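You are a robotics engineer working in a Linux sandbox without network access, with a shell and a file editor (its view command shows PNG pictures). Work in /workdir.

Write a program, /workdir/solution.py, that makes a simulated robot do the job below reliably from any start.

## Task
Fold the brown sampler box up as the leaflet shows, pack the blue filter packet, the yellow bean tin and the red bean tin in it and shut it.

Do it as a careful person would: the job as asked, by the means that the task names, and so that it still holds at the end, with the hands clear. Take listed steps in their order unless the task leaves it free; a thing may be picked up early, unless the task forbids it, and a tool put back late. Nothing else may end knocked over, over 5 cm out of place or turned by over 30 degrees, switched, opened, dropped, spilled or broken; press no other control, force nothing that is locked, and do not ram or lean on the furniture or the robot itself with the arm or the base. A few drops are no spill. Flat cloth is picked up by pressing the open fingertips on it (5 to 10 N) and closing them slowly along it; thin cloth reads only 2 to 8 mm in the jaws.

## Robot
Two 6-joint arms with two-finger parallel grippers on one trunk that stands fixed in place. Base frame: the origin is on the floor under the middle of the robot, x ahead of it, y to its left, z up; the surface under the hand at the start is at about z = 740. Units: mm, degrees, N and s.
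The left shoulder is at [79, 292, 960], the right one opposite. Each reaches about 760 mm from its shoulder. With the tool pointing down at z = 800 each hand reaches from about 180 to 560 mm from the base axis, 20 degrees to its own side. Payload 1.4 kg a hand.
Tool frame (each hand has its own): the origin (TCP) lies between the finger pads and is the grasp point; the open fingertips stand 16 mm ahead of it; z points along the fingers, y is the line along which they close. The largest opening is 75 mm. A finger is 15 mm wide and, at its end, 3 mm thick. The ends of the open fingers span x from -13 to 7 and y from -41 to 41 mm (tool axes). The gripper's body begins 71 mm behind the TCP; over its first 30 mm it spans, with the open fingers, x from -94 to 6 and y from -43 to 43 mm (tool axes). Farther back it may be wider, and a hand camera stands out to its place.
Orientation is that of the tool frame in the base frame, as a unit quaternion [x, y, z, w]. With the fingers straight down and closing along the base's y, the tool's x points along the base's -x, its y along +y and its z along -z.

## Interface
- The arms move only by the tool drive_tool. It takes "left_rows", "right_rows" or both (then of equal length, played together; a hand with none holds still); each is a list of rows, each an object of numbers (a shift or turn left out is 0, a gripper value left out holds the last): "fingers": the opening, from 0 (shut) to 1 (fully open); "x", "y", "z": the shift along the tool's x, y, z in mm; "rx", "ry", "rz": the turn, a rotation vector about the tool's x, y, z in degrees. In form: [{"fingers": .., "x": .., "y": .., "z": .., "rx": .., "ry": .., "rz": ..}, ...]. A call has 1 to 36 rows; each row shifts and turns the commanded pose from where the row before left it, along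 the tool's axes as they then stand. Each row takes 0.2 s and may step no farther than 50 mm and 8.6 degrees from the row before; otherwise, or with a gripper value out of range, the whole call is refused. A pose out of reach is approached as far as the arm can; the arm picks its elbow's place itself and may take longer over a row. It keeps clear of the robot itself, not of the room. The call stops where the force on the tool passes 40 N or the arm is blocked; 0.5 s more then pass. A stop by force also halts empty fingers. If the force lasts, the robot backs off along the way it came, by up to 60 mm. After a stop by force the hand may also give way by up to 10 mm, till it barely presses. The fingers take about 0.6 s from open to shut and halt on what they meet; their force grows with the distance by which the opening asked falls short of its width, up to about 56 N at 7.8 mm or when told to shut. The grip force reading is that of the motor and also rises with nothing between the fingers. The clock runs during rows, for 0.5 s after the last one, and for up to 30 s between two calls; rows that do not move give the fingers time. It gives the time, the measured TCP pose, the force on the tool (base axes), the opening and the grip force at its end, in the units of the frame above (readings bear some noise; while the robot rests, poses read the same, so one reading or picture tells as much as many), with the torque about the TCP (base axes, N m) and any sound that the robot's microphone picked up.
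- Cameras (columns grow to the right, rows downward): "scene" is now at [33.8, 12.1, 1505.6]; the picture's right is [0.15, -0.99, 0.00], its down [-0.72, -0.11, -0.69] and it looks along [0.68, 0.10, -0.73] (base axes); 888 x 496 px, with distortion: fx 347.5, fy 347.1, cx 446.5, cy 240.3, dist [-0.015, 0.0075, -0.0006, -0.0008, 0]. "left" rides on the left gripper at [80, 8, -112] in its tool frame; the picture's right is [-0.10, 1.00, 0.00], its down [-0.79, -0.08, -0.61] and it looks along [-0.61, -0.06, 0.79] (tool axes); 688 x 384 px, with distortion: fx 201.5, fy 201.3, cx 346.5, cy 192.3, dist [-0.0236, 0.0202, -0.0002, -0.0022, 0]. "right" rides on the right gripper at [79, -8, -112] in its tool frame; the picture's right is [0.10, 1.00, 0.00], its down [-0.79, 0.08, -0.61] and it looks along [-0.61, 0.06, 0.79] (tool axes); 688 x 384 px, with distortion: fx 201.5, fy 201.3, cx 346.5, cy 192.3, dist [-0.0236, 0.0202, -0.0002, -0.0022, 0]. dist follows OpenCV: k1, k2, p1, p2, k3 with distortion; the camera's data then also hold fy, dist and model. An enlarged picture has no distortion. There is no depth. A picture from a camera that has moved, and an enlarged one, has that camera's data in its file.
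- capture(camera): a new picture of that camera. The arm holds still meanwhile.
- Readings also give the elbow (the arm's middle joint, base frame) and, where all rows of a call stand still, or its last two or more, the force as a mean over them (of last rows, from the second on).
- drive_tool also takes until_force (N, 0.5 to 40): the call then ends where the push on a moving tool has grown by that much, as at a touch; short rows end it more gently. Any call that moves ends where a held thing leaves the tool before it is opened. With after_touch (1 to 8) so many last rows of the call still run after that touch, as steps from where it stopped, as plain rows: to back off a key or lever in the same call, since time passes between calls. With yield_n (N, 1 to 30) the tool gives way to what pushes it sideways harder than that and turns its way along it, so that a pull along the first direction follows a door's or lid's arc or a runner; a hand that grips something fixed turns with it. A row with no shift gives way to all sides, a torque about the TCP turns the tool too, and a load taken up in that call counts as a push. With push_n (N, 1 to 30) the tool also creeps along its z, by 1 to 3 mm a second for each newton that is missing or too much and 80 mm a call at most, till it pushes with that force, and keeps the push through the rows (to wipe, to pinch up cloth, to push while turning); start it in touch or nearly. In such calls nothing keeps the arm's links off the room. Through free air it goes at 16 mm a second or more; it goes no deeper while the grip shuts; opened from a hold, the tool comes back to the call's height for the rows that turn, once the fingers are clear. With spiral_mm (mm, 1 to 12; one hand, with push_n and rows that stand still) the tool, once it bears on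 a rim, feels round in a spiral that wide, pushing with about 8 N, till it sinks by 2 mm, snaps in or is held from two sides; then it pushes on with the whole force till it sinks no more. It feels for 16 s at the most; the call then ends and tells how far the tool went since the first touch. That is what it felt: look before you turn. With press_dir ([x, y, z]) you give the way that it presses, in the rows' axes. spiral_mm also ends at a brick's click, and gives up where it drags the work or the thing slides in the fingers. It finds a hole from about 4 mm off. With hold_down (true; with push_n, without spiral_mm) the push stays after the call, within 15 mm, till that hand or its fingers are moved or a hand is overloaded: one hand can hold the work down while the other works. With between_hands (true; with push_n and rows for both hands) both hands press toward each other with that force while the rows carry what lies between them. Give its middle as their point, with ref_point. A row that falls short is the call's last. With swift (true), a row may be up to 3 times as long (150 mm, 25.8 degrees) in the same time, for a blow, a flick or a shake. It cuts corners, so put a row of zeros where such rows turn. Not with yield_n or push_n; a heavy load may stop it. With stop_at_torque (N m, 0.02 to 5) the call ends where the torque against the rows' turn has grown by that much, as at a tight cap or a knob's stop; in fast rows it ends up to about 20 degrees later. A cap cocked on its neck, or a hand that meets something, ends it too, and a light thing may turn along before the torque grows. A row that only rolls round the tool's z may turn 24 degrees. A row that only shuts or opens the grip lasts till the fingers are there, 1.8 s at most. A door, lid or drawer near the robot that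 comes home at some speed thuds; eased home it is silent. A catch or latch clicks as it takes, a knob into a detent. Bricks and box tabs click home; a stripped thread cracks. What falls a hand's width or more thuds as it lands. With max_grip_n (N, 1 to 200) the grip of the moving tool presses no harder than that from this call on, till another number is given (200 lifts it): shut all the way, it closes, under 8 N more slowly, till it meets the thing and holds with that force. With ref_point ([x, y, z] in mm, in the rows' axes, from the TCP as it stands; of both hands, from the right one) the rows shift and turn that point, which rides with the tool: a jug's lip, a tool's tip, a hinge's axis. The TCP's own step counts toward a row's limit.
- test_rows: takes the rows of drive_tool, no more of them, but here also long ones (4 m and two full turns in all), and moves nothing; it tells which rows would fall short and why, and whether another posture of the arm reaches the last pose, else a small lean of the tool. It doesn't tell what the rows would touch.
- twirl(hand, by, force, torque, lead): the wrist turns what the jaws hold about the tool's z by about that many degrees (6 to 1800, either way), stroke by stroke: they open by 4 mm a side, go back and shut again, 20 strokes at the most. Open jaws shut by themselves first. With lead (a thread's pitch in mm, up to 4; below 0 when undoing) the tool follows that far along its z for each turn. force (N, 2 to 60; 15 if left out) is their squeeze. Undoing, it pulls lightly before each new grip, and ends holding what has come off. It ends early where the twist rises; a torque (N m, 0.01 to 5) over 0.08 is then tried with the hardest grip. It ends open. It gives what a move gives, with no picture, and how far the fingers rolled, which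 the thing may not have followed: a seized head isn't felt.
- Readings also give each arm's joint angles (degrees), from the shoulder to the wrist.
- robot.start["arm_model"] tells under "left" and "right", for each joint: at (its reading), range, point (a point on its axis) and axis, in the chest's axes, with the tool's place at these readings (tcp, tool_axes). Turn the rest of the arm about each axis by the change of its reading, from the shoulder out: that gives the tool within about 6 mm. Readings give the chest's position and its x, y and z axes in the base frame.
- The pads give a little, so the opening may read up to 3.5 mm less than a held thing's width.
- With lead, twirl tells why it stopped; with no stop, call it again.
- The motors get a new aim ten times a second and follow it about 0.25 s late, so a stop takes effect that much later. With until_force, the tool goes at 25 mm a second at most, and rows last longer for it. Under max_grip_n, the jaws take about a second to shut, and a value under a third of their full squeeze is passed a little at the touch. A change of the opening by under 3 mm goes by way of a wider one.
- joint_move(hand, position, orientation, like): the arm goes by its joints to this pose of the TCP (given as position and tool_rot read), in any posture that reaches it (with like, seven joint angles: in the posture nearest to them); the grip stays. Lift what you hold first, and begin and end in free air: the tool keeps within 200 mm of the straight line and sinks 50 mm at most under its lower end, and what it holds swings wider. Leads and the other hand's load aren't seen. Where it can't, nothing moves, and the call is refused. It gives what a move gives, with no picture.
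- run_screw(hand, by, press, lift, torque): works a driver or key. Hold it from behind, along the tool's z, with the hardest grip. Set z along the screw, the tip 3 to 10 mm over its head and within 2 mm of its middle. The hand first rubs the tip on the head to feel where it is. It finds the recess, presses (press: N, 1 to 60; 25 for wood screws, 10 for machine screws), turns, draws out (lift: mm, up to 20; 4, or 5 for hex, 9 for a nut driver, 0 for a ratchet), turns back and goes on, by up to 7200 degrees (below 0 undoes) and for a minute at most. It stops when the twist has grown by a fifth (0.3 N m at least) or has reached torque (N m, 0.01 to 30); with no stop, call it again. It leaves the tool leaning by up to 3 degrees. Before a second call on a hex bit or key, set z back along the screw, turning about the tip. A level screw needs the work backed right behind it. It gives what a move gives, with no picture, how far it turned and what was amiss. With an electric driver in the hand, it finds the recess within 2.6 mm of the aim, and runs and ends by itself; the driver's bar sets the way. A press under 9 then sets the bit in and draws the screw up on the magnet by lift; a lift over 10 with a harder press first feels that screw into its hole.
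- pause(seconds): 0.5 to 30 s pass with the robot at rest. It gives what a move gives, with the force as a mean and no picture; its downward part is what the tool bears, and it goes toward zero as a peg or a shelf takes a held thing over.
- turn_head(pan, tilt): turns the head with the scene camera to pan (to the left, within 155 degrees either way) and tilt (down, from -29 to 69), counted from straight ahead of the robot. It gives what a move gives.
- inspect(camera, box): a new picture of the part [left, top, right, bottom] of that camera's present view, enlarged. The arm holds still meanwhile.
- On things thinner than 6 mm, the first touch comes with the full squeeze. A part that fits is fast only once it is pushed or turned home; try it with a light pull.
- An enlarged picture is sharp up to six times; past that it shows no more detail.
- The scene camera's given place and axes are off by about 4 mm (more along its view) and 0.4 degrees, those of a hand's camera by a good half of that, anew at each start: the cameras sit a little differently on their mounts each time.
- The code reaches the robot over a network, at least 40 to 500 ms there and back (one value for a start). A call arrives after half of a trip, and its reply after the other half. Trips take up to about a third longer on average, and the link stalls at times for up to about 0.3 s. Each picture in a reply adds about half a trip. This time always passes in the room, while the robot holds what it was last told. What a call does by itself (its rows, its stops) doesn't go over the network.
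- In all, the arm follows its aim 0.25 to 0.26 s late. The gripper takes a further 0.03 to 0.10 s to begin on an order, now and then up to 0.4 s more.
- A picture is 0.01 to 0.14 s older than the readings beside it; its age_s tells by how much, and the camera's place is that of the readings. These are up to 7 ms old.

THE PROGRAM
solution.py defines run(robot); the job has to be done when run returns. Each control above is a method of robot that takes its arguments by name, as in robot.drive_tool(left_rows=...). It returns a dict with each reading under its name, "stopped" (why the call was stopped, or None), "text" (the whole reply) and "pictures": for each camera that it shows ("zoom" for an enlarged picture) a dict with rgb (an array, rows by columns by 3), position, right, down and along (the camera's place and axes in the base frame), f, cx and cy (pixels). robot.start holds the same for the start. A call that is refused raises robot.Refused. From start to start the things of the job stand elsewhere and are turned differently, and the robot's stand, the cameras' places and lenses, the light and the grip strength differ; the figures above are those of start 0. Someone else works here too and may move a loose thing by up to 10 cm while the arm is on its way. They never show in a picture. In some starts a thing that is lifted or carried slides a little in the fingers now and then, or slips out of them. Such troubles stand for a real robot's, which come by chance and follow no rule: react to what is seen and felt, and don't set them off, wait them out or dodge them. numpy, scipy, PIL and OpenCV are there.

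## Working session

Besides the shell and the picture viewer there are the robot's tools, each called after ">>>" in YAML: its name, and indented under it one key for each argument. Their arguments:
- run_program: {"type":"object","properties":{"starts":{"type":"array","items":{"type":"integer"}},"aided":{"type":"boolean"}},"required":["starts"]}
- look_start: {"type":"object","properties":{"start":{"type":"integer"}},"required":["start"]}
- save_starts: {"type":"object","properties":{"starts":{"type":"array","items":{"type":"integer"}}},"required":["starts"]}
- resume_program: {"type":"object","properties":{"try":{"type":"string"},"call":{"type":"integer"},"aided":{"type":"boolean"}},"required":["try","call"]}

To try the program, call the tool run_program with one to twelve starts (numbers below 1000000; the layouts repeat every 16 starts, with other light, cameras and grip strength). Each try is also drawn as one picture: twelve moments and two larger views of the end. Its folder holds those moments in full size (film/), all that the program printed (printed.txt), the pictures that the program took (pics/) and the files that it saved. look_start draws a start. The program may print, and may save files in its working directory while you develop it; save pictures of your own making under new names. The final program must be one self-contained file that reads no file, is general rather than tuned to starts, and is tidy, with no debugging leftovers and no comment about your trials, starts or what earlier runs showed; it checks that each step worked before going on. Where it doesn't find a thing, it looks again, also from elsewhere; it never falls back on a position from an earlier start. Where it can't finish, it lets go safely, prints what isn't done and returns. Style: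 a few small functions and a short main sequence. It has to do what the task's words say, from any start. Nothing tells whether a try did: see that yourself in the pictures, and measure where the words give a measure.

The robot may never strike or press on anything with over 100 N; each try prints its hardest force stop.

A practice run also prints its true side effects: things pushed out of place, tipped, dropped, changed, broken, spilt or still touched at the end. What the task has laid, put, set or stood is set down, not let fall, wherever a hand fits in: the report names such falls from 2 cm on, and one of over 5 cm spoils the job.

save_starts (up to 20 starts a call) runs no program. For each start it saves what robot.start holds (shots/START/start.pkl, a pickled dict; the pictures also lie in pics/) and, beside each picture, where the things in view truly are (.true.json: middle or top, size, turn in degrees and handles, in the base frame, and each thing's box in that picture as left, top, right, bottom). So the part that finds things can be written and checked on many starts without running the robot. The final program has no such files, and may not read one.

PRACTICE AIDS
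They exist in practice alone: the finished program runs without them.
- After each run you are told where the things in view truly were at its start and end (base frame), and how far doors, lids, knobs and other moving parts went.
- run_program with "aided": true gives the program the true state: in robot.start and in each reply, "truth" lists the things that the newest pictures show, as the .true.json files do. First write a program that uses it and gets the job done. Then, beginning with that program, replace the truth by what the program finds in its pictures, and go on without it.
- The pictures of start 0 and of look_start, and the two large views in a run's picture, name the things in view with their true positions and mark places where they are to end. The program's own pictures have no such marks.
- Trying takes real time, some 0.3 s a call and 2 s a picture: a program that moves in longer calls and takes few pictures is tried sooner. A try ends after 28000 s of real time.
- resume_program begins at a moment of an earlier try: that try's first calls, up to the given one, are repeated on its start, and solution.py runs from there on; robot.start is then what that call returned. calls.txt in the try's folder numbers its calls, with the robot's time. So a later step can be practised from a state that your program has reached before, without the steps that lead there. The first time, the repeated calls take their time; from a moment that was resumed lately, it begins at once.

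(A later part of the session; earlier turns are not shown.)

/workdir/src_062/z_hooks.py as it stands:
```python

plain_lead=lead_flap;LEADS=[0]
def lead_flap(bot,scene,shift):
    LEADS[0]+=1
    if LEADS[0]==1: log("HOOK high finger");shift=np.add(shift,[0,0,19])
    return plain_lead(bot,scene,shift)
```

```bash
cd /workdir && cat src/a_arm.py
```

```text
"""Fold the sampler box as its leaflet shows, pack the three goods in it and shut it.

Lengths are in mm, angles in degrees, forces in N; poses are 4 x 4 matrices. The box's own frame
has its origin under the middle of the floor panel, x away from the robot and y toward the front wall.
"""
import re
from collections import namedtuple
from contextlib import suppress
from functools import lru_cache, partial
from itertools import cycle, islice, product

import cv2
import numpy as np
from numpy.linalg import inv, norm
from scipy.optimize import least_squares
from scipy.spatial.transform import Rotation

TABLE = 740.0
SIDE = {"left": 1, "right": -1}
OTHER = {"left": "right", "right": "left"}


class Trouble(Exception):
    """A move or a look did not go as planned; the step may be tried again."""


class GiveUp(Exception):
    """A step failed too often."""


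# ---------------------------------------------------------------- poses

def sin(angle):
    return np.sin(np.radians(angle))


def cos(angle):
    return np.cos(np.radians(angle))


def rx(a):
    return np.array([[1, 0, 0], [0, cos(a), -sin(a)], [0, sin(a), cos(a)]])


def ry(a):
    return np.array([[cos(a), 0, sin(a)], [0, 1, 0], [-sin(a), 0, cos(a)]])


def rz(a):
    return np.array([[cos(a), -sin(a), 0], [sin(a), cos(a), 0], [0, 0, 1]])


def pose_of(rotation, position):
    pose = np.eye(4)
    pose[:3, :3], pose[:3, 3] = rotation, position
    return pose


def on_table(x, y, yaw=0.0):
    return pose_of(rz(yaw), [x, y, TABLE])


def yaw_of(pose):
    return np.degrees(np.arctan2(pose[1, 0], pose[0, 0]))


def twist(v):
    """The pose given by a shift and a rotation vector."""
    return pose_of(Rotation.from_rotvec(v[3:], degrees=True).as_matrix(), v[:3])


def untwist(pose):
    return np.r_[pose[:3, 3], Rotation.from_matrix(pose[:3, :3]).as_rotvec(degrees=True)]


def apply(pose, points):
    return np.asarray(points) @ pose[:3, :3].T + pose[:3, 3]


def shifted(pose, by):
    return pose_of(pose[:3, :3], pose[:3, 3] + by)


def raised(pose, by):
    return shifted(pose, [0, 0, by])


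def apart(a, b):
    """Distance and angle between two poses."""
    v = untwist(inv(a) @ b)
    return norm(v[:3]), norm(v[3:])


def between(a, b, count):
    """Evenly spaced poses from just after a up to b."""
    v = untwist(inv(a) @ b)
    return [a @ twist(v * (i + 1) / count) for i in range(count)]


# ---------------------------------------------------------------- one arm

TIP = np.array([0, 0, 16.0])
WRIST = np.array([-44, 0, -166.3])
CAMERA = np.array([85, 0, -122.0])
CORNERS = np.array([[x, y, -86.0] for x in (-94, 6) for y in (-43, 43)])  # of the gripper's body
FLANGE = ry(90)
LOW = np.array([-148, -88, 2, -88, 2, -118.0])
HIGH = np.array([173, 118, 175, 88, 178, 118.0])
STIFFNESS = np.array([350, 350, 400, 15, 15, 12.0])  # of the joints, N m per radian
SAG = 0.065  # bend that the motors do not read, degrees per N m

Aim = namedtuple("Aim", "pose wrench width")


def aim(pose, force=(0, 0, 0), at=TIP, width=None):
    """A waypoint: a pose, the force to be put on the work at a point of the tool, and an opening."""
    return Aim(pose, np.r_[force, np.cross(pose[:3, :3] @ at, force) / 1000], width)


def tool(point, z, x, lean=0, at=TIP):
    """The tool pose with its point `at` on `point`; a negative lean tips it toward its camera."""
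    z = np.array(z) / norm(z)
    x = x - z * (z @ x)
    x = x / norm(x)
    rotation = np.column_stack([x, np.cross(z, x), z]) @ ry(lean)
    return pose_of(rotation, point - rotation @ at)


def read_pose(reading, hand):
    return pose_of(Rotation.from_quat(reading[hand + "_tool_rot"]).as_matrix(), reading[hand + "_position"])


class Arm:
    """Kinematics of one soft arm, and what it was last told."""

    def __init__(self, hand, reading):
        self.side = SIDE[hand]
        self.base = np.array([60, 300.0 * self.side, 960])
        self.error = np.zeros(15)  # joint offsets, shift of the base, twist of the camera
        self.sent = read_pose(reading, hand)
        self.goal = aim(self.true_pose(self.sent))
        self.mount = inv(self.sent) @ camera_pose(reading["pictures"][hand])
        self.plate = 165  # front edge of the plate that carries the arms
        self.holding = None  # "good", "clamp", "press", or the spot of the card that it presses on

    def links(self, q):
        """The tool's pose, and a point on each joint's axis with that axis."""
        turn = rz(-self.side * q[0])
        upper = turn @ ry(q[1])
        fore = upper @ ry(q[2] - 90)
        pitch = fore @ ry(q[3])
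        swing = pitch @ rz(self.side * (q[4] - 90))
        roll = swing @ rx(-self.side * q[5])
        points = np.cumsum([self.base, turn @ [20, 0, 0], upper @ [0, 0, 264], fore @ [245, 0, 60],
                            pitch @ [74, 0, 0], np.zeros(3)], axis=0)
        axes = np.array([[0, 0, -self.side], *[turn[:, 1]] * 3, self.side * pitch[:, 2], -self.side * swing[:, 0]])
        return pose_of(roll @ FLANGE, points[5] - roll @ FLANGE @ WRIST), points, axes

    def joints(self, pose):
        """Joint angles for a pose, or None if it is too far."""
        x, y, z = apply(pose, WRIST) - self.base
        heading = np.degrees(np.arctan2(y, x))
        local = rz(-heading) @ pose[:3, :3] @ FLANGE.T
        swing = np.degrees(np.arcsin(np.clip(local[1, 0], -1, 1)))
        pitch = np.degrees(np.arctan2(-local[2, 0], local[0, 0]))
        rest = (ry(pitch) @ rz(swing)).T @ local
        out, z = np.hypot(x, y) - 20 - 74 * cos(pitch), z + 74 * sin(pitch)
        fore = np.hypot(245, 60)
        bend = (out ** 2 + z ** 2 - 264 ** 2 - fore ** 2) / (2 * 264 * fore)
        if abs(bend) > 1:
            return None
        shoulder = np.degrees(np.arctan2(out, z) - np.arctan2(fore * np.sqrt(1 - bend ** 2), 264 + fore * bend))
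        elbow = np.degrees(np.arccos(bend) + np.arctan2(60, 245))
        return np.array([-self.side * heading, shoulder, elbow, (pitch - shoulder - elbow + 270) % 360 - 180,
                         self.side * swing + 90, -self.side * np.degrees(np.arctan2(rest[2, 1], rest[1, 1]))])

    def torques(self, q, wrench=np.zeros(6)):
        """Joint torques from the arm's own weight, and those that a wrench at the tool takes."""
        pose, points, axes = self.links(q)
        centres = np.array([points[1:3].mean(0), points[2:4].mean(0), points[4], points[4] + 30 * pose[:3, 2],
                            apply(pose, [-34, 0, -86])])
        weights = np.outer([1.5, 1.0, 0.45, 0.4, 0.65], [0, 0, -9.81])
        moments = np.cross(centres - points[:, None], weights) / 1000
        own = np.triu(np.einsum("jkc,jc->jk", moments, axes), -1).sum(1)
        return own, (axes * (np.cross(pose[:3, 3] - points, wrench[:3]) / 1000 + wrench[3:])).sum(1)

    def true_pose(self, read, wrench=np.zeros(6), error=None):
        """Where the tool really is when the motors read this pose and it bears this wrench."""
        error = self.error if error is None else error
        q = self.joints(read)
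        if q is None:
            return read
        return shifted(self.links(q + error[:6] + SAG * sum(self.torques(q, wrench)))[0], error[6:9])

    def order(self, pose, wrench=np.zeros(6)):
        """The joint angles to ask for so that the tool really gets to the pose and exerts the wrench."""
        q = self.joints(shifted(pose, -self.error[6:9]))
        if q is None:
            return None
        own, work = self.torques(q, wrench)
        return q - self.error[:6] - SAG * (own - work) + np.degrees(work / STIFFNESS)

    def room(self, pose):
        """How far a pose keeps from the joints' limits and from the robot's plate, in degrees or the like."""
        q = self.order(pose)
        if q is None:
            return -99
        ahead = apply(pose, [WRIST, CAMERA, *CORNERS])[:, 0] - self.plate - [35, 20, 15, 15, 15, 15]
        return min((q - LOW).min(), (HIGH - q).min(), q[2] - 25, ahead.min() / 3)

    def within_reach(self, pose):
        """The pose, tipped outward about the fingertips as far as the arm needs."""
        tip = apply(pose, TIP)
        axis = np.cross([0, 0, -1], tip - self.base)
        for angle in range(70):
            rotation = twist(np.r_[0, 0, 0, axis / norm(axis) * angle])[:3, :3] @ pose[:3, :3]
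            tipped = pose_of(rotation, tip - rotation @ TIP)
            q = self.joints(shifted(tipped, -self.error[6:9]))
            if q is not None and q[2] - self.error[2] > 28 and q[3] - self.error[3] < 86:
                return tipped
        raise Trouble("a pose is out of reach")

    def command(self, pose, wrench=np.zeros(6)):
        """The pose to send for a true pose, and its joint angles."""
        q = np.clip(self.order(self.within_reach(pose), wrench), LOW + 1.5, HIGH - 1.5)
        return self.links(q)[0], q

    def plan(self, way, step, turn):
        """Commanded poses and openings along a way of Aims, plain poses and plain openings."""
        stations = []
        for goal in way if isinstance(way, list) else [way]:
            last = self.goal
            if isinstance(goal, np.ndarray):
                goal = aim(goal)
            elif not isinstance(goal, Aim):
                goal = last._replace(width=goal)
            far, angle = apart(last.pose, goal.pose)
            push = abs(goal.wrench - last.wrench)[:3].max()
            count = int(max(1, np.ceil(far / step), np.ceil(angle / turn), push / 5))
            for i, pose in enumerate(between(last.pose, goal.pose, count)):
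                wrench = last.wrench + (goal.wrench - last.wrench) * (i + 1) / count
                stations.append((self.command(pose, wrench)[0], goal.width if i == 0 else None))
            self.goal = goal
        return stations

    def rows(self, pose, width, count):
        """The rows that lead from the pose last sent to this one."""
        rows = []
        for station in between(self.sent, pose, count):
            rows.append(dict(zip(("x", "y", "z", "rx", "ry", "rz"), untwist(inv(self.sent) @ station).tolist())))
            self.sent = station
        if width is not None:
            rows[0]["fingers"] = float(np.clip(width / 75, 0, 1))
        return rows


# ---------------------------------------------------------------- both arms

FULL_GRIP = 200
REST = {hand: tool([250, 480 * side, TABLE + 250], [0, 0, -1], [-1, 0, 0]) for hand, side in SIDE.items()}


class Bot:
    """The robot's moves, in true poses."""

    def __init__(self, robot):
        self.robot = robot
        self.reading = robot.start
        self.arms = {hand: Arm(hand, robot.start) for hand in SIDE}
        self.clicks = 0

    def call(self, control, **arguments):
        try:
            reply = getattr(self.robot, control)(**arguments)
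        except self.robot.Refused as refusal:
            raise Trouble(f"{control} was refused: {refusal}") from None
        if "left_position" in reply:
            self.reading = reply
        self.clicks += "".join(re.findall(r"heard:.*", reply["text"])).count("click")
        return reply

    def pose(self, hand):
        wrench = np.r_[self.reading[hand + "_ft_force"], self.reading[hand + "_torque"]]
        return self.arms[hand].true_pose(read_pose(self.reading, hand), wrench * (norm(wrench[:3]) > 5))

    def goal(self, hand):
        return self.arms[hand].goal.pose

    def width(self, hand):
        return self.reading[hand + "_grip_width"]

    def miss(self, hand):
        """How far the fingertips are from where they should be."""
        return norm(apply(self.pose(hand), TIP) - apply(self.goal(hand), TIP))

    def go(self, step=30, turn=8, grip=None, **ways):
        """Play a way for one hand or both. Raises Trouble if a hand is stopped or cannot get there."""
        plans = {hand: self.arms[hand].plan(way, step, turn) for hand, way in ways.items()}
        options = {} if grip is None else {"max_grip_n": float(grip)}
        total, done, hitches = max(map(len, plans.values())), 0, 0
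        while done < total:
            rows, ends = self.batch(plans, done, total)
            reply = self.call("drive_tool", **rows, **options)
            why, done = reply["stopped"] or "", ends[-1]
            if not why and "out of reach" not in reply["text"]:
                continue
            for hand in SIDE if why else list(plans):
                plans.setdefault(hand, [(self.arms[hand].sent, None)])
                self.arms[hand].sent = read_pose(reply, hand)
                self.arms[hand].plate += 4 * ("robot's body" in reply["text"])
            row = re.search(r"row (\d+)", why)
            done = min(ends[min(int(row[1]), len(ends)) - 1] if row else done, total - 1)
            hitches += 1 if why else 3
            if hitches > 5 or ("left the tool" not in why and any(hand + " hand" in why for hand in ways)):
                for hand in ways:
                    self.arms[hand].goal = aim(self.pose(hand))
                raise Trouble(why or "a hand fell short")

    def batch(self, plans, done, total):
        """One call's worth of rows, and for each row the number of stations that it completes."""
        rows, ends = {hand + "_rows": [] for hand in plans}, []
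        while done < total and len(ends) < 30:
            stations = {hand: plan[min(done, len(plan) - 1)] for hand, plan in plans.items()}
            count = 1 + int(max(max(np.divide(apart(self.arms[hand].sent, pose), (49, 8.5)))
                                for hand, (pose, _) in stations.items()))
            for hand, (pose, width) in stations.items():
                rows[hand + "_rows"] += self.arms[hand].rows(pose, width, count)
            done += 1
            ends += [done] * count
        return rows, ends

    def lift(self, hand, height):
        """Bring the fingertips up to at least this height over the table."""
        short = TABLE + height - apply(self.goal(hand), TIP)[2]
        if short > 5:
            self.go(**{hand: raised(self.goal(hand), short)})

    def travel(self, hand, pose, height):
        """Go to above the pose, keeping the fingertips this high over the table."""
        arm = self.arms[hand]
        self.lift(hand, height)
        pose = arm.within_reach(raised(pose, max(0, TABLE + height - apply(pose, TIP)[2])))
        sent, q = arm.command(pose)
        try:
            reply = self.call("joint_move", hand=hand, position=sent[:3, 3].tolist(), like=np.insert(q, 2, 0).tolist(),
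                              orientation=Rotation.from_matrix(sent[:3, :3]).as_quat().tolist())
        except Trouble:
            return self.go(**{hand: pose})
        arm.sent, arm.goal = sent, aim(pose)
        if reply["stopped"]:
            arm.sent, arm.goal = read_pose(reply, hand), aim(self.pose(hand))
            raise Trouble(reply["stopped"])

    def land(self, hand, pose):
        """Feel downward for the surface under the pose; gives how much higher than thought it is."""
        for depth in range(3, 14, 2):
            self.go(**{hand: raised(pose, -depth)}, step=4)
            if self.reading[hand + "_ft_force"][2] > 5:
                break
        return self.pose(hand)[2, 3] - pose[2, 3]

    def release(self, hand):
        """Open the fingers round a good that has been set down, and lift them off."""
        opening, self.arms[hand].holding = self.width(hand) + 11, None
        self.go(**{hand: [opening, opening, raised(self.goal(hand), 79)]}, step=20, grip=FULL_GRIP)

    def let_go(self, hand):
        """End a hold and lift the hand off the work; a good is first lowered onto what is under it."""
        arm, pose = self.arms[hand], self.goal(hand)
        if arm.holding == "good":
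            with suppress(Trouble):
                self.go(**{hand: raised(pose, TABLE + 9 - apply(pose, TIP)[2])}, step=6)
            self.release(hand)
        elif arm.holding:
            opening = [35, 35] if arm.holding == "clamp" else []
            behind = raised(pose, 80) if opening else shifted(raised(pose, 6), -85 * pose[:3, 2])
            arm.holding = None
            self.go(**{hand: [pose, *opening, behind, shifted(behind, [-20, 50 * arm.side, 45])]},
                    step=40, grip=FULL_GRIP)

    def park(self, hand):
        self.let_go(hand)
        if apart(self.goal(hand), REST[hand])[0] > 20:
            self.travel(hand, REST[hand], 110)

    def withdraw(self, hand):
        """Free a hand from wherever it was stopped, while the other one keeps the box still."""
        pose, width, other = self.goal(hand), self.width(hand), self.arms[OTHER[hand]]
        if self.arms[hand].holding or apply(pose, TIP)[2] > TABLE + 230:
            return
        if other.holding:
            self.go(**{OTHER[hand]: other.goal})
        opening = 0 if width < 1.2 else 75 if width < 44 else width + 11
        self.go(**{hand: [pose, opening, opening, shifted(pose, -30 * pose[:3, 2] + [0, 0, 40])]}, grip=FULL_GRIP)

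    def back_off(self):
        """Let go of whatever is held and park the hands, the one that steadies the box last."""
        for hand in sorted(("right", "left"), key=lambda hand: bool(self.arms[hand].holding)):
            for _ in range(3):
                try:
                    self.withdraw(hand)
                    self.park(hand)
                    break
                except Trouble:
                    self.arms[hand].holding = None
```

```bash
cd /workdir && cat src/b_scene.py src/b_model.py; cat src/z_debug.py src/z_hooks.py
```

```text
# ---------------------------------------------------------------- calibrating the arms on the blank

ERROR_SPREAD = np.array([1, 1.5, 1.5, 3, 2, 2, 20, 20, 15, 2.3, 2.3, 2.3, 0.25, 0.25, 0.25])


def hand_camera(arm, picture, error=None):
    """Where a hand's camera really was."""
    error = arm.error if error is None else error
    return arm.true_pose(camera_pose(picture) @ inv(arm.mount), error=error) @ twist(error[9:]) @ arm.mount


def viewpoints(arm, middle, far):
    """Varied poses in free air over the table, short of `far`."""
    chance = np.random.default_rng(1)
    for _ in range(5000):
        point = middle + [-50, 10 + 60 * arm.side, 120] + chance.uniform(-1, 1, 3) * [80, 100, 50]
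        heading = np.degrees(np.arctan2(*(point - arm.base)[1::-1]))
        pitch, swing, roll = chance.uniform([-40, -45, -100], [10, 45, 100])
        pose = pose_of(rz(heading) @ ry(pitch) @ rx(swing) @ ry(180) @ rz(roll), point)
        if arm.room(pose) > 10 and apply(pose, [WRIST, CAMERA])[:, 0].max() < far and apart(pose, arm.sent)[1] < 110:
            yield pose


def calibrate(arm, pictures, box):
    """Fit the arm's errors to its camera's pictures of the flat blank; gives the card's tone there, or None."""
    def misses(error):
        return np.r_[np.ravel([untwist(arm.mount @ inv(camera) @ hand_camera(arm, picture, error) @ inv(arm.mount))
                               * [1, 1, 1, 5, 5, 5] / 0.8 for picture, camera in views]), error / ERROR_SPREAD]

    for reach in (60, 21, 6):
        tone = np.median([Sight(picture, hand_camera(arm, picture), 0).tone_of_blank(box) for picture in pictures])
        views = []
        for picture in pictures:
            sight = Sight(picture, hand_camera(arm, picture), tone)
            _, found = sight.find_box(box, FLAT, reach, np.arange(-4, 5) * reach / 24)
            found, _ = sight.snap(lambda values: (found @ twist(values), FLAT), [30, 30, 30, 5, 5, 5],
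                                  np.geomspace(reach / 4 + 3, 2, 5))
            if sight.support > 0.5:
                views.append((picture, box @ inv(sight.from_base @ found)))
        arm.error = least_squares(misses, arm.error, loss="soft_l1", f_scale=2, max_nfev=12).x
    shifts = norm(misses(arm.error)[:-15].reshape(-1, 6)[:, :3], axis=1)
    return tone if (shifts < 5).sum() >= 6 else None


# ---------------------------------------------------------------- what is known of the scene

HEAD_TURNS = ((0, 62), (20, 56), (-20, 56), (0, 69), (40, 62))


class Scene:
    """Where the box and the goods are and how far the box is folded, going by the cameras."""

    def __init__(self, bot):
        self.bot, self.head, self.wide = bot, None, None
        self.lens, self.card_tones = np.eye(4), {"scene": 0}  # the head camera's error; each camera's tone of card
        self.box, self.angles, self.goods = None, dict(FLAT), {}
        self.touched = []  # the panels that may have moved since the last look
        bot.go(**REST, step=40)
        self.search("the blank", self.find_blank)
        self.near, self.far, left = self.free_table(self.wide_view())
        self.home = on_table(max(self.near + 112, min(385, self.far - 160)), -95)
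        self.second_home = on_table(max(self.near + 120, self.home[0, 3]), 35)
        self.row = min(275, left - 45)
        for hand in SIDE:
            self.learn_arm(hand)
        self.find_goods()

    def bend(self, name):
        return self.angles[name] + (self.angles["wall top"] if name == "inner wall" else 0)

    def in_box(self, point):
        return abs(apply(inv(self.box), [*point[:2], TABLE])[:2]).max() < 68

    def turn_head(self, turn):
        if turn != self.head:
            self.bot.call("turn_head", pan=float(turn[0]), tilt=float(turn[1]))
            self.head, self.wide = turn, None

    def head_sight(self, picture):
        return Sight(picture, camera_pose(picture) @ self.lens, self.card_tones["scene"])

    def wide_view(self):
        self.wide = self.bot.call("capture", camera="scene")["pictures"]["scene"]
        return self.head_sight(self.wide)

    def close_view(self):
        """The part of the head camera's view that holds the box, enlarged."""
        wide = self.wide or self.wide_view().picture
        middle = apply(inv(camera_pose(wide)) @ self.box, [0, -70, 20])
        size = np.array([760, 425]) / norm(middle) * wide["f"]
        corner = np.clip(project(wide, middle) - size / 2, 0, wide["rgb"].shape[1::-1] - size)
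        reply = self.bot.call("inspect", camera="scene", box=np.r_[corner, corner + size].astype(int).tolist())
        return self.head_sight(reply["pictures"]["zoom"])

    def search(self, what, find):
        """Turn the head from one view to the next till `find` succeeds in it."""
        for turn in HEAD_TURNS:
            self.turn_head(turn)
            if find(self.wide_view()):
                return self.turn_head(HEAD_TURNS[0])
        raise GiveUp(f"finding {what}")

    def find_blank(self, sight):
        """Find the flat blank, and learn from it the card's tone and the head camera's true height and tilt."""
        tones = sight.from_above(sight.tone, np.arange(330, 520, 5), np.arange(-600, 280, 5))
        self.card_tones["scene"] += np.percentile(tones, 80) - 0.5
        sight = self.head_sight(sight.picture)
        match, self.box = sight.find_box(on_table(430, -130), FLAT, 330, range(0, 360, 4))
        if match < 0.6:
            return False
        self.card_tones["scene"] += sight.tone_of_blank(self.box)
        sight = self.close_view()
        _, found = sight.find_box(self.box, FLAT, 15, range(-4, 5))
        found, _ = sight.snap(lambda values: (found @ twist(values), FLAT), [20, 20, 8, 0.3, 0.3, 3], (8, 5, 3, 2))
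        if sight.support < 0.4:
            return False
        self.box = on_table(*found[:2, 3], yaw_of(found))
        self.lens = self.lens @ sight.from_base @ self.box @ inv(sight.from_base @ found)
        return True

    @staticmethod
    def free_table(sight):
        """The table's near edge, the foot of the leaflet and the table's left edge."""
        xs, ys = np.arange(160, 800, 3), np.arange(-600, 640, 3)
        light, tone = sight.from_above(sight.light, xs, ys), sight.from_above(sight.tone, xs, ys)
        rows = np.percentile(light[:, ys < 280], 30, axis=1)
        near = xs[(xs < 370) & (rows < np.median(rows[(xs > 370) & (xs < 480)]) - 0.2)].max(initial=xs[0])
        pale = cv2.erode(((tone < -0.2) & (light > np.median(light))).astype("u1"), np.ones((3, 3)))
        far = xs[(xs > 430) & (pale[:, (ys > -500) & (ys < 50)].sum(1) > 20)].min(initial=xs[-1])
        columns = np.median(tone[(xs > near + 20) & (xs < near + 250)], axis=0)
        left = ys[(ys > 250) & (columns < np.median(columns[(ys > 150) & (ys < 280)]) - 0.2)].min(initial=ys[-1])
        return near, far, left

    def learn_arm(self, hand):
        """Find out how far an arm is from where its motors read, by looking at the blank from many sides."""
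        def picture_from(pose):
            with suppress(Trouble):
                self.bot.go(**{hand: aim(pose, width=0)}, step=40)
            return self.bot.call("capture", camera=hand)["pictures"][hand]

        arm = self.bot.arms[hand]
        poses = viewpoints(arm, (self.box[:3, 3] + self.home[:3, 3]) / 2, self.far - 110)
        for _ in range(3):
            self.card_tones[hand] = calibrate(arm, [picture_from(pose) for pose in islice(poses, 12)], self.box)
            self.bot.go(**{hand: REST[hand]}, step=40)
            if self.locate() < 5 and self.card_tones[hand] is not None:
                return
        raise GiveUp(f"calibrating the {hand} arm")

    def expect(self, angles):
        """Note that these panels are being worked on, and the angles that they should come to."""
        self.angles, self.touched = self.angles | angles, list(angles)

    def locate(self):
        """Follow the box while the hands are at it; gives how far it has moved, as far as that shows."""
        last = self.box
        quality, box, _ = track(self.close_view(), last, self.angles | unknown(self.touched), [], 120, 6)
        if quality > 0.35:
            self.box = box
        return apart(last, self.box)[0]

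    def read_box(self, reach=30, turn=6):
        """Read the box's pose and the angles of the touched panels; tells whether the box showed."""
        quality, box, angles = track(self.close_view(), self.box, self.angles, self.touched, reach, turn)
        if quality > 0.33:
            self.box, self.angles, self.touched = box, angles, []
        return quality > 0.33

    def find_box(self, sight):
        turns = range(-60, 61, 4)
        self.box = sight.find_box(self.box, self.angles | unknown(self.touched), 240, turns)[1]
        return self.read_box()

    def look(self):
        """Take the free hands out of the way, and see what has become of the box."""
        for hand in ("right", "left"):
            if not self.bot.arms[hand].holding:
                self.bot.park(hand)
        if not self.read_box():
            self.bot.back_off()
            self.search("the box", self.find_box)

    def look_again(self):
        """Search afresh for the box and for the goods that are not yet in it."""
        self.search("the box", self.find_box)
        if not all(map(self.in_box, self.goods.values())):
            self.find_goods()

    def find_good(self, sight, name, place, reach):
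        if "tin" in name:
            match, place = sight.find_tin(name, place, reach)
        else:
            panels = panel_corners(panel_poses(self.box, self.angles))
            match, place = sight.find_packet(panels[panels[..., 2].max(1) > TABLE + 20], place, reach)
        if match > 0.15:
            self.goods[name] = np.r_[place[:2, 3], yaw_of(place)]
        return match > 0.15

    def find_goods(self):
        def find(sight):
            missing[:] = [name for name in missing if not self.find_good(sight, name, on_table(480, 200), 330)]
            return not missing

        missing = list(GOODS)
        self.search("the goods", find)

    def look_at_good(self, name):
        """See where a good is with the left hand's camera, which is over it."""
        picture = self.bot.call("capture", camera="left")["pictures"]["left"]
        sight = Sight(picture, raised(hand_camera(self.bot.arms["left"], picture), 3), self.card_tones["left"])
        place = raised(on_table(*self.goods[name][:2]), CARD * self.in_box(self.goods[name]))
        if not self.find_good(sight, name, place, 90):
            raise Trouble(f"the {name} is not under the hand")

# ---------------------------------------------------------------- the shapes of the things

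CARD = 2.8
LABEL = np.array([[(20 * cos(angle), 20 * sin(angle), 20) for angle in range(0, 360, 15)]])  # on a tin
PACKET = np.array([[(26, 36, z), (-26, 36, z), (-26, -36, z), (26, -36, z)] for z in range(0, 19, 3)])  # in slices
Panel = namedtuple("Panel", "parent crease outline")


def cut_panels():
    """Each panel's parent, a frame on the crease between them, and its outline, all on the flat blank."""
    def panel(parent, x, y, heading, outline):
        return Panel(parent, pose_of(rz(heading), [x, y, CARD / 2]), np.array(outline, float))

    def across(parent, y, *half):
        return panel(parent, 0, y, 90 * np.sign(y), [*half, *[(-a, b) for a, b in half[::-1]]])

    panels = {"floor": across(None, 0, (86.5, 91.5), (86.5, -91.5)),
              "front wall": across("floor", 91.5, (87.6, 144.5), (87.6, 91.5)),
              "wall top": across("front wall", 144.5, (83.5, 151.5), (83.5, 144.5)),
              "inner wall": across("wall top", 151.5, (81, 201.8), (83.5, 151.5)),
              "back wall": across("floor", -91.5, (86.5, -91.5), (86.5, -144.6)),
              "lid": across("back wall", -144.6, (82.7, -144.6), (82.7, -316.5)),
              "lid flap": across("lid", -316.5, (77, -316.5), (65.5, -360.6))}
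    wall = np.array([(86.5, 88.2), (139.4, 88.2), (139.4, -88.2), (86.5, -88.2)])
    ear = np.array([(89.8, 147.3), (128, 147.3), (137.7, 127.5), (137.7, 88.2), (89.8, 88.2)])
    wing = np.array([(82, -150.6), (91, -152.3), (99.7, -158), (108.7, -168), (117.7, -182), (126.7, -199.6),
                     (126.7, -292), (82, -309.3)])
    tab = np.array([(31.5, 204.6), (63, 204.6), (64.7, 201.8), (30, 201.8)])
    for side, s in (("near", -1), ("far", 1)):
        panels[side + " wall"] = panel("floor", 86.5 * s, 0, 90 - 90 * s, wall * [s, 1])
        panels[side + " front ear"] = panel(side + " wall", 0, 88.2, 90, ear * [s, 1])
        panels[side + " back ear"] = panel(side + " wall", 0, -88.2, -90, ear * [s, -1])
        panels[side + " wing"] = panel("lid", 82 * s, 0, 90 - 90 * s, wing * [s, 1])
        panels[side + " tab"] = panel("inner wall", 0, 201.4, 90, tab * [s, 1])
    return panels


PANELS = cut_panels()
FLAT = dict.fromkeys(PANELS, 0.0)
GOODS = ("blue filter packet", "yellow bean tin", "red bean tin")


@lru_cache(1000)
def bent(name, angle):
    """What bending its crease does to a panel; the bend takes up a little of the card."""
    crease = PANELS[name].crease
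    return crease @ pose_of(ry(-angle), ry(-angle) @ [-abs(angle) / 60, 0, 0]) @ inv(crease)


def panel_poses(box, angles):
    """What takes each panel from the flat blank to its place in the folded box."""
    poses = {None: box}
    for name, panel in PANELS.items():
        poses[name] = poses[panel.parent] @ bent(name, angles[name])
    return np.array([poses[name] for name in PANELS])


def cut_rim():
    """Short pieces of the rims of all panels, running anticlockwise round each face.

    Each has its panel's number, that of the panel whose crease it lies on (or 0), its face, and its two ends.
    """
    outlines, pieces = [panel.outline.astype("f4") for panel in PANELS.values()], []
    for number, outline in enumerate(outlines):
        outline = outline[::int(np.sign(cv2.contourArea(outline, True)))]
        for a, b in zip(outline, np.roll(outline, -1, axis=0)):
            points = np.linspace(a, b, round(1.5 * norm(b - a) ** 0.5) + 1)
            outward = (b - a)[::-1] * [1, -1] / norm(b - a)
            for p, q in zip(points, points[1:]):
                beside = tuple((p + q) / 2 + 1.5 * outward)
                joint = max([max(number, other) for other, polygon in enumerate(outlines)
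                             if cv2.pointPolygonTest(polygon, beside, False) > 0], default=0)
                pieces += [(number, joint, 1, [(*p, CARD, 1), (*q, CARD, 1)]),
                           (number, joint, -1, [(*q, 0, 1), (*p, 0, 1)])]
    return np.array(pieces, dtype=[("panel", int), ("joint", int), ("face", int), ("ends", float, (2, 4))])


def placed(poses, rim):
    return rim["ends"] @ poses[:, :3].transpose(0, 2, 1)[rim["panel"]]


RIM = cut_rim()
OUTLINES = np.array([np.c_[np.pad(outline, ((0, 8 - len(outline)), (0, 0)), "edge"), [CARD / 2] * 8]
                     for _, _, outline in PANELS.values()])


def panel_corners(poses):
    return OUTLINES @ poses[:, :3, :3].transpose(0, 2, 1) + poses[:, None, :3, 3]


def hidden(poses, points):
    """Which points lie behind a panel, as seen from the origin."""
    corners, normals = panel_corners(poses), poses[:, :3, 2]
    sides = np.cross(corners, np.roll(corners, -1, axis=1))
    sides *= np.sign((sides.sum(1) * corners[:, 0]).sum(1))[:, None, None]
    depths = (normals * corners[:, 0]).sum(1)[:, None]
    behind = (normals @ points.T - depths) * np.sign(depths) > 0.3
    return (behind & (sides @ points.T >= 0).all(1)).any(0)


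def visible_rim(box, angles):
    """The pieces of rim that show from the origin, and for each the side on which its panel ends, or 0."""
    poses = panel_poses(box, angles)
    rim = RIM[(RIM["joint"] == 0) | (np.array([angles[name] for name in PANELS])[RIM["joint"]] * RIM["face"] < -30)]
    ends, faces = placed(poses, rim), poses[rim["panel"], :3, 2] * rim["face"][:, None]
    points, cuts = ends.mean(1), np.cross(ends[:, 1] - ends[:, 0], faces)
    shown = (points[:, 2] > 30 + norm(points[:, :2], axis=1) / 2.5) & ~hidden(poses, points)
    return rim[shown], (np.sign((cuts * points).sum(1)) - np.sign((faces * points).sum(1)))[shown] / 2

import pickle, sys, time
np.set_printoptions(precision=1, suppress=True, linewidth=200)
NAMES={"right side":"near wall","left side":"far wall","right front ear":"near front ear","left front ear":"far front ear","right back ear":"near back ear","left back ear":"far back ear","right lid wing":"near wing","left lid wing":"far wing"}
HINGES=list(NAMES.values())+["front wall","wall top","inner wall","back wall","lid","lid flap"]
SHORT=dict(zip(HINGES,"nw fw nfe ffe nbe fbe nwi fwi F T I B L flap".split()))
MOCK=False
LOG=open("log.txt","w");T0=time.time();BOT=[None];REC=[]
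def log(*a): print(BOT[0].n if BOT[0] else 0,*a,file=LOG,flush=True)
def listed(truth): return {NAMES.get(t["name"][18:],t["name"][18:]):t["now"] for t in truth if "now" in t}
PlainBot=Bot
class Bot(PlainBot):
    def __init__(s,robot): s.n=0;BOT[0]=s;s.scene=None;s.truth=[];super().__init__(robot)
    def call(s,control,**kw):
        try: r=super().call(control,**kw)
        except Trouble as e: log("  REFUSED",str(e)[:150]);raise
        s.n+=1
        odd=[l[:230] for l in r["text"].split("\n") if l.startswith(("heard","stopped","left hand","right hand"))] if control in("drive_tool","joint_move","pause") else []
        if odd: log("  TEXT",odd)
        if control in("capture","inspect") and not MOCK:
            s.truth=r.get("truth") or [];c=s.scene;cam=kw["camera"];pic=r["pictures"]["zoom" if control=="inspect" else cam];f=sys._getframe(1);who=[]
            while f and len(who)<6: who.append(f.f_code.co_name);f=f.f_back
            REC.append(dict(n=s.n,cam=cam,zoom=control=="inspect",who=who,pic={k:v for k,v in pic.items() if k!="rgb"},truth=s.truth,box=c.box,angles=dict(c.angles),touched=list(c.touched),goods=dict(c.goods),lens=c.lens,tones=dict(c.card_tones),
                arms={h:dict(error=a.error.copy(),mount=a.mount) for h,a in s.arms.items()}));pickle.dump(REC,open("rec.pkl","wb"))
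        return r
    def go(s,*a,**kw):
        f=sys._getframe(1)
        while f.f_code.co_name in("go","land","lift","travel"): f=f.f_back
        try: super().go(*a,**kw)
        finally:
            for h in SIDE:
                if h in kw:
                    Bi=inv(s.scene.box) if s.scene.box is not None else np.eye(4);T=s.pose(h);G=s.goal(h);r=s.reading
                    log("   .%s:%d"%(f.f_code.co_name,f.f_lineno-f.f_code.co_firstlineno),h[0],"tip",apply(Bi@T,TIP),"e",Bi[:3,:3]@(apply(T,TIP)-apply(G,TIP)),"%.1f"%apart(T,G)[1],"F",(Bi[:3,:3]@r[h+"_ft_force"]).round().astype(int),"w",r[h+"_grip_width"],"g",r[h+"_grip_force"])
            if not MOCK and s.robot.start.get("truth") and f.f_code.co_name in("start_top","raise_front_again","bend_top","catch_inner_wall","latch_front","tuck_lid","lead_flap") and "left" in kw:
                A=listed(s.call("capture",camera="left")["truth"])
                log("    PEEK"," ".join("%s=%.0f"%(SHORT[k],A[k]) for k in(("back wall","lid","lid flap","near wing","far wing") if f.f_code.co_name in("tuck_lid","lead_flap") else("near wall","far wall","front wall","wall top","inner wall")) if k in A))
PlainScene=Scene
class Scene(PlainScene):
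    def __init__(s,bot): bot.scene=s;s.off=np.zeros(3);s.first=True;super().__init__(bot)
    def box_error(s):
        t=[t for t in s.bot.truth if t["name"]=="brown sampler box"]
        return np.r_[s.box[:2,3]-t[0]["centre"][:2],(yaw_of(s.box)-t[0]["yaw"])%360-180]-s.off if t else np.zeros(3)
    def learn_arm(s,hand):
        if s.first: s.first=False;s.off=s.box_error();log("LAYOUT","-","-",s.box[:2,3],"%.0f"%yaw_of(s.box),"off",s.off,"near far row",s.near,s.far,s.row,"home",s.home[0,3])
        super().learn_arm(hand);log("CAL",hand,s.bot.arms[hand].error,"%.2f"%s.card_tones[hand])
    def read_box(s,*a):
        old=s.box;names=list(unknown(s.touched));ok=super().read_box(*a);T=listed(s.bot.truth)
        log("  SEE"," ".join("%s=%.0f"%(SHORT[k],v) for k,v in s.angles.items() if abs(v)>1),"| q %.2f"%Q[0],"true"," ".join("%s %.0f"%(SHORT[k],T[k]) for k in names if k in T),"| %s %.0f moved %s err %s"%(s.box[:2,3],yaw_of(s.box),untwist(inv(old)@s.box)[[0,1,5]],s.box_error()));return ok
    def locate(s):
        d=super().locate();log("  LOC q %.2f moved %.1f err"%(Q[0],d),s.box_error());return d
    def find_good(s,sight,name,place,reach):
        ok=super().find_good(sight,name,place,reach);t=[t for t in s.bot.truth if t["name"]==name and "centre" in t]
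        log("  GOOD",name[:3],ok,reach,s.goods.get(name),"err",*([s.goods[name][:2]-t[0]["centre"][:2]-s.off[:2],"%.0f"%(((s.goods[name][2]-t[0]["yaw"]+90)%180-90)*("blue" in name)),"z %.0f"%t[0]["centre"][2]] if t and ok else []));return ok
Q=[0];plain_track=track
def track(*a): r=plain_track(*a);Q[0]=r[0];return r
def repeat(bot, scene, what, done, action, *arguments, tries=4):
    for i in range(tries):
        if done(): return
        log("STEP",what,i,"t %.0f real %.0f cpu %.0f"%(bot.reading["t"],time.time()-T0,time.process_time()))
        try: action(bot,scene,*arguments)
        except Trouble as e:
            log("TROUBLE",str(e)[:150]);bot.back_off();scene.look_again()
    if not done(): log("GIVEUP",what);raise GiveUp(what)

plain_stance=stance
def stance(arm,frame):
    r=plain_stance(arm,frame)
    if sys._getframe(1).f_code.co_name=="pinch": log("  STANCE",r[0],r[1],"%.0f"%r[2])
    return r
DebugBot=Bot
class Bot(DebugBot):
    def go(s,*a,**kw):
        f=sys._getframe(1)
        if f.f_code.co_name=="turn_ear" and "far" in f.f_locals["name"] and kw.get("step")==12:
            hand,name=f.f_locals["hand"],f.f_locals["name"];way=kw[hand]
            log("  INSET",f.f_locals["inset"])
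            for part in (way[:-2],way[-2:-1],way[-1:]):
                if part: DebugBot.go(s,**{hand:part},step=12)
                A=listed(s.call("capture",camera=hand)["truth"])
                log("    PEEK",{k:A[k] for k in(name,"far wall") if k in A})
            return
        DebugBot.go(s,*a,**kw)
plain_ear=fold_ear
def fold_ear(bot,scene,name,least):
    if "far" in name and norm(np.array(bot.robot.start["pictures"]["scene"]["position"])-[14.8,-14.9,1484.2])>0.3:
        log("HOOK ear slip");return fold(bot,scene,name,least,turn_ear,iter((-8,6,11,3,-4,8)))
    plain_ear(bot,scene,name,least)
def fold_lid(bot,scene): raise GiveUp("TEST END")
```

```bash
cd /workdir && ls runs/065_start167 runs/065_start167/pics | tail -90 | tr '\n' ' '; echo; ls runs/065_start154/pics | tr '\n' ' '
```

```text
085_left.json 085_left.png 088_left.json 088_left.png 090_left.json 090_left.png 099_left.json 099_left.png 103_left.json 103_left.png 105_left.json 105_left.png 114_left.json 114_left.png 118_zoom.json 118_zoom.png 131_zoom.json 131_zoom.png 134_zoom.json 134_zoom.png 146_zoom.json 146_zoom.png 149_zoom.json 149_zoom.png 160_zoom.json 160_zoom.png 162_zoom.json 162_zoom.png 171_zoom.json 171_zoom.png 190_zoom.json 190_zoom.png 192_zoom.json 192_zoom.png 206_zoom.json 206_zoom.png 208_zoom.json 208_zoom.png 222_scene.json 222_scene.png 223_zoom.json 223_zoom.png 224_scene.json 224_scene.png 226_zoom.json 226_zoom.png 233_zoom.json 233_zoom.png 251_zoom.json 251_zoom.png 253_zoom.json 253_zoom.png 266_zoom.json 266_zoom.png 268_zoom.json 268_zoom.png 281_zoom.json 281_zoom.png 283_zoom.json 283_zoom.png 296_zoom.json 296_zoom.png 298_zoom.json 298_zoom.png 310_zoom.json 310_zoom.png 319_zoom.json 319_zoom.png 330_zoom.json 330_zoom.png 332_zoom.json 332_zoom.png 343_zoom.json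 343_zoom.png 345_zoom.json 345_zoom.png 356_zoom.json 356_zoom.png 358_zoom.json 358_zoom.png 369_zoom.json 369_zoom.png 371_zoom.json 371_zoom.png 382_zoom.json 382_zoom.png 384_zoom.json 384_zoom.png 395_zoom.json 395_zoom.png 
000_left.json 000_left.png 000_right.json 000_right.png 000_scene.json 000_scene.png 003_scene.json 003_scene.png 004_zoom.json 004_zoom.png 005_scene.json 005_scene.png 007_left.json 007_left.png 010_left.json 010_left.png 012_left.json 012_left.png 015_left.json 015_left.png 017_left.json 017_left.png 020_left.json 020_left.png 022_left.json 022_left.png 024_left.json 024_left.png 027_left.json 027_left.png 029_left.json 029_left.png 032_left.json 032_left.png 034_left.json 034_left.png 037_zoom.json 037_zoom.png 039_right.json 039_right.png 042_right.json 042_right.png 044_right.json 044_right.png 046_right.json 046_right.png 049_right.json 049_right.png 051_right.json 051_right.png 054_right.json 054_right.png 056_right.json 056_right.png 059_right.json 059_right.png 061_right.json 061_right.png 064_right.json 064_right.png 066_right.json 066_right.png 069_zoom.json 069_zoom.png 070_scene.json 070_scene.png 073_left.json 073_left.png 075_left.json 075_left.png 085_left.json 085_left.png 088_left.json 088_left.png 090_left.json 090_left.png 099_left.json 099_left.png 103_left.json 103_left.png 105_left.json 105_left.png 109_left.json 109_left.png 112_left.json 112_left.png 120_left.json 120_left.png 125_zoom.json 125_zoom.png 136_zoom.json 136_zoom.png 139_zoom.json 139_zoom.png 150_zoom.json 150_zoom.png 152_zoom.json 152_zoom.png 164_zoom.json 164_zoom.png 166_zoom.json 166_zoom.png 177_zoom.json 177_zoom.png 179_zoom.json 179_zoom.png 189_zoom.json 189_zoom.png 191_zoom.json 191_zoom.png 201_zoom.json 201_zoom.png 204_zoom.json 204_zoom.png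 212_zoom.json 212_zoom.png 230_zoom.json 230_zoom.png 232_zoom.json 232_zoom.png 240_zoom.json 240_zoom.png 255_zoom.json 255_zoom.png 257_zoom.json 257_zoom.png 269_zoom.json 269_zoom.png 271_zoom.json 271_zoom.png 283_zoom.json 283_zoom.png 285_zoom.json 285_zoom.png 297_zoom.json 297_zoom.png 299_zoom.json 299_zoom.png 311_zoom.json 311_zoom.png 313_zoom.json 313_zoom.png 325_zoom.json 325_zoom.png 333_zoom.json 333_zoom.png 344_zoom.json 344_zoom.png 346_zoom.json 346_zoom.png 351_zoom.json 351_zoom.png 353_zoom.json 353_zoom.png 365_zoom.json 365_zoom.png 367_zoom.json 367_zoom.png 395_zoom.json 395_zoom.png 397_zoom.json 397_zoom.png 422_zoom.json 422_zoom.png 424_zoom.json 424_zoom.png 450_zoom.json 450_zoom.png 452_zoom.json 452_zoom.png 478_zoom.json 478_zoom.png 
```

```bash
cd /workdir && sed -n 440,462p src/c_steps.py; cat tmp/mont.py; P=runs/065_start167/pics; python3 tmp/mont.py 2 900 $P/310_zoom.png $P/319_zoom.png $P/330_zoom.png $P/343_zoom.png $P/356_zoom.png $P/395_zoom.png; ls runs/065_start167 runs/065_start167/film; tail -n 100 runs/065_start167/calls.txt | cut -c1-200 | head -60
```

```text
        catch_inner_wall(bot, scene, offset, 50, min(scene.bend("inner wall") - 50, 70))
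    latch_front(bot, scene, offset)
    scene.expect({"front wall": 90})
    scene.look()


def press_front(bot, scene):
    """Press on the top of a front wall that stands but has not clicked."""
    scene.expect({"front wall": 90})
    press_on(bot, scene, "left", astride(crease(scene.box, FRONT), 1, (-6, 56), lean=-15), 22)
    bot.let_go("left")
    scene.look()


def lock_front(bot, scene):
    """Roll the front wall over till its tabs sit in the floor."""
    if not front_stands(scene):
        roll_front(bot, scene)
    if front_stands(scene) and bot.clicks < 2:
        press_front(bot, scene)


def front_stands(scene):
import cv2, numpy as np, sys
cols=int(sys.argv[1]); w=int(sys.argv[2])
ims=[]
for f in sys.argv[3:]:
    i=cv2.imread(f); i=cv2.resize(i,(w,int(w*0.5586)),interpolation=cv2.INTER_AREA)
    g=np.clip((i/255.)**0.75*255,0,255).astype('u1')
    cv2.putText(g,f.split('/')[-1][:-4],(4,16),0,.55,(0,255,0),1); ims.append(g)
while len(ims)%cols: ims.append(ims[0]*0)
cv2.imwrite('/workdir/tmp/a.png',np.vstack([np.hstack(ims[i:i+cols]) for i in range(0,len(ims),cols)]))
runs/065_start167:
calls.txt
film
film.png
pics
printed.txt
solution.py

runs/065_start167/film:
00_0s.png
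01_18s.png
02_61s.png
03_88s.png
04_119s.png
05_149s.png
06_214s.png
07_281s.png
08_372s.png
09_459s.png
10_606s.png
11_651s.png
253 417.7 s drive_tool
254 423.4 s drive_tool
255 425.5 s drive_tool
256 427.9 s drive_tool
257 429.0 s drive_tool
258 430.7 s joint_move
259 430.9 s inspect
260 432.9 s joint_move
261 433.2 s inspect
262 434.7 s drive_tool
263 436.0 s drive_tool
264 437.0 s drive_tool
265 437.9 s drive_tool
266 439.4 s drive_tool
267 445.2 s drive_tool
268 447.1 s drive_tool
269 449.5 s drive_tool
270 450.6 s drive_tool
271 452.4 s joint_move
272 452.6 s inspect
273 454.1 s joint_move
274 456.3 s drive_tool
275 457.6 s drive_tool
276 458.5 s drive_tool
277 459.5 s drive_tool
278 461.0 s drive_tool
279 462.7 s joint_move
280 462.9 s inspect
281 465.1 s drive_tool
282 470.4 s drive_tool
283 483.1 s pause
284 485.1 s drive_tool
285 486.9 s drive_tool
286 488.2 s drive_tool
287 490.1 s drive_tool
288 491.0 s drive_tool
289 492.8 s joint_move
290 493.0 s inspect
291 495.2 s joint_move
292 495.4 s inspect
293 497.7 s drive_tool
294 500.9 s drive_tool
295 513.7 s pause
296 515.8 s drive_tool
297 517.5 s drive_tool
298 519.1 s drive_tool
299 521.1 s drive_tool
300 522.0 s drive_tool
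301 523.8 s joint_move
302 524.0 s inspect
303 526.1 s joint_move
304 526.4 s inspect
305 528.7 s drive_tool
306 532.0 s drive_tool
307 544.8 s pause
308 546.7 s drive_tool
309 548.4 s drive_tool
310 549.8 s drive_tool
311 551.9 s drive_tool
312 552.8 s drive_tool
```

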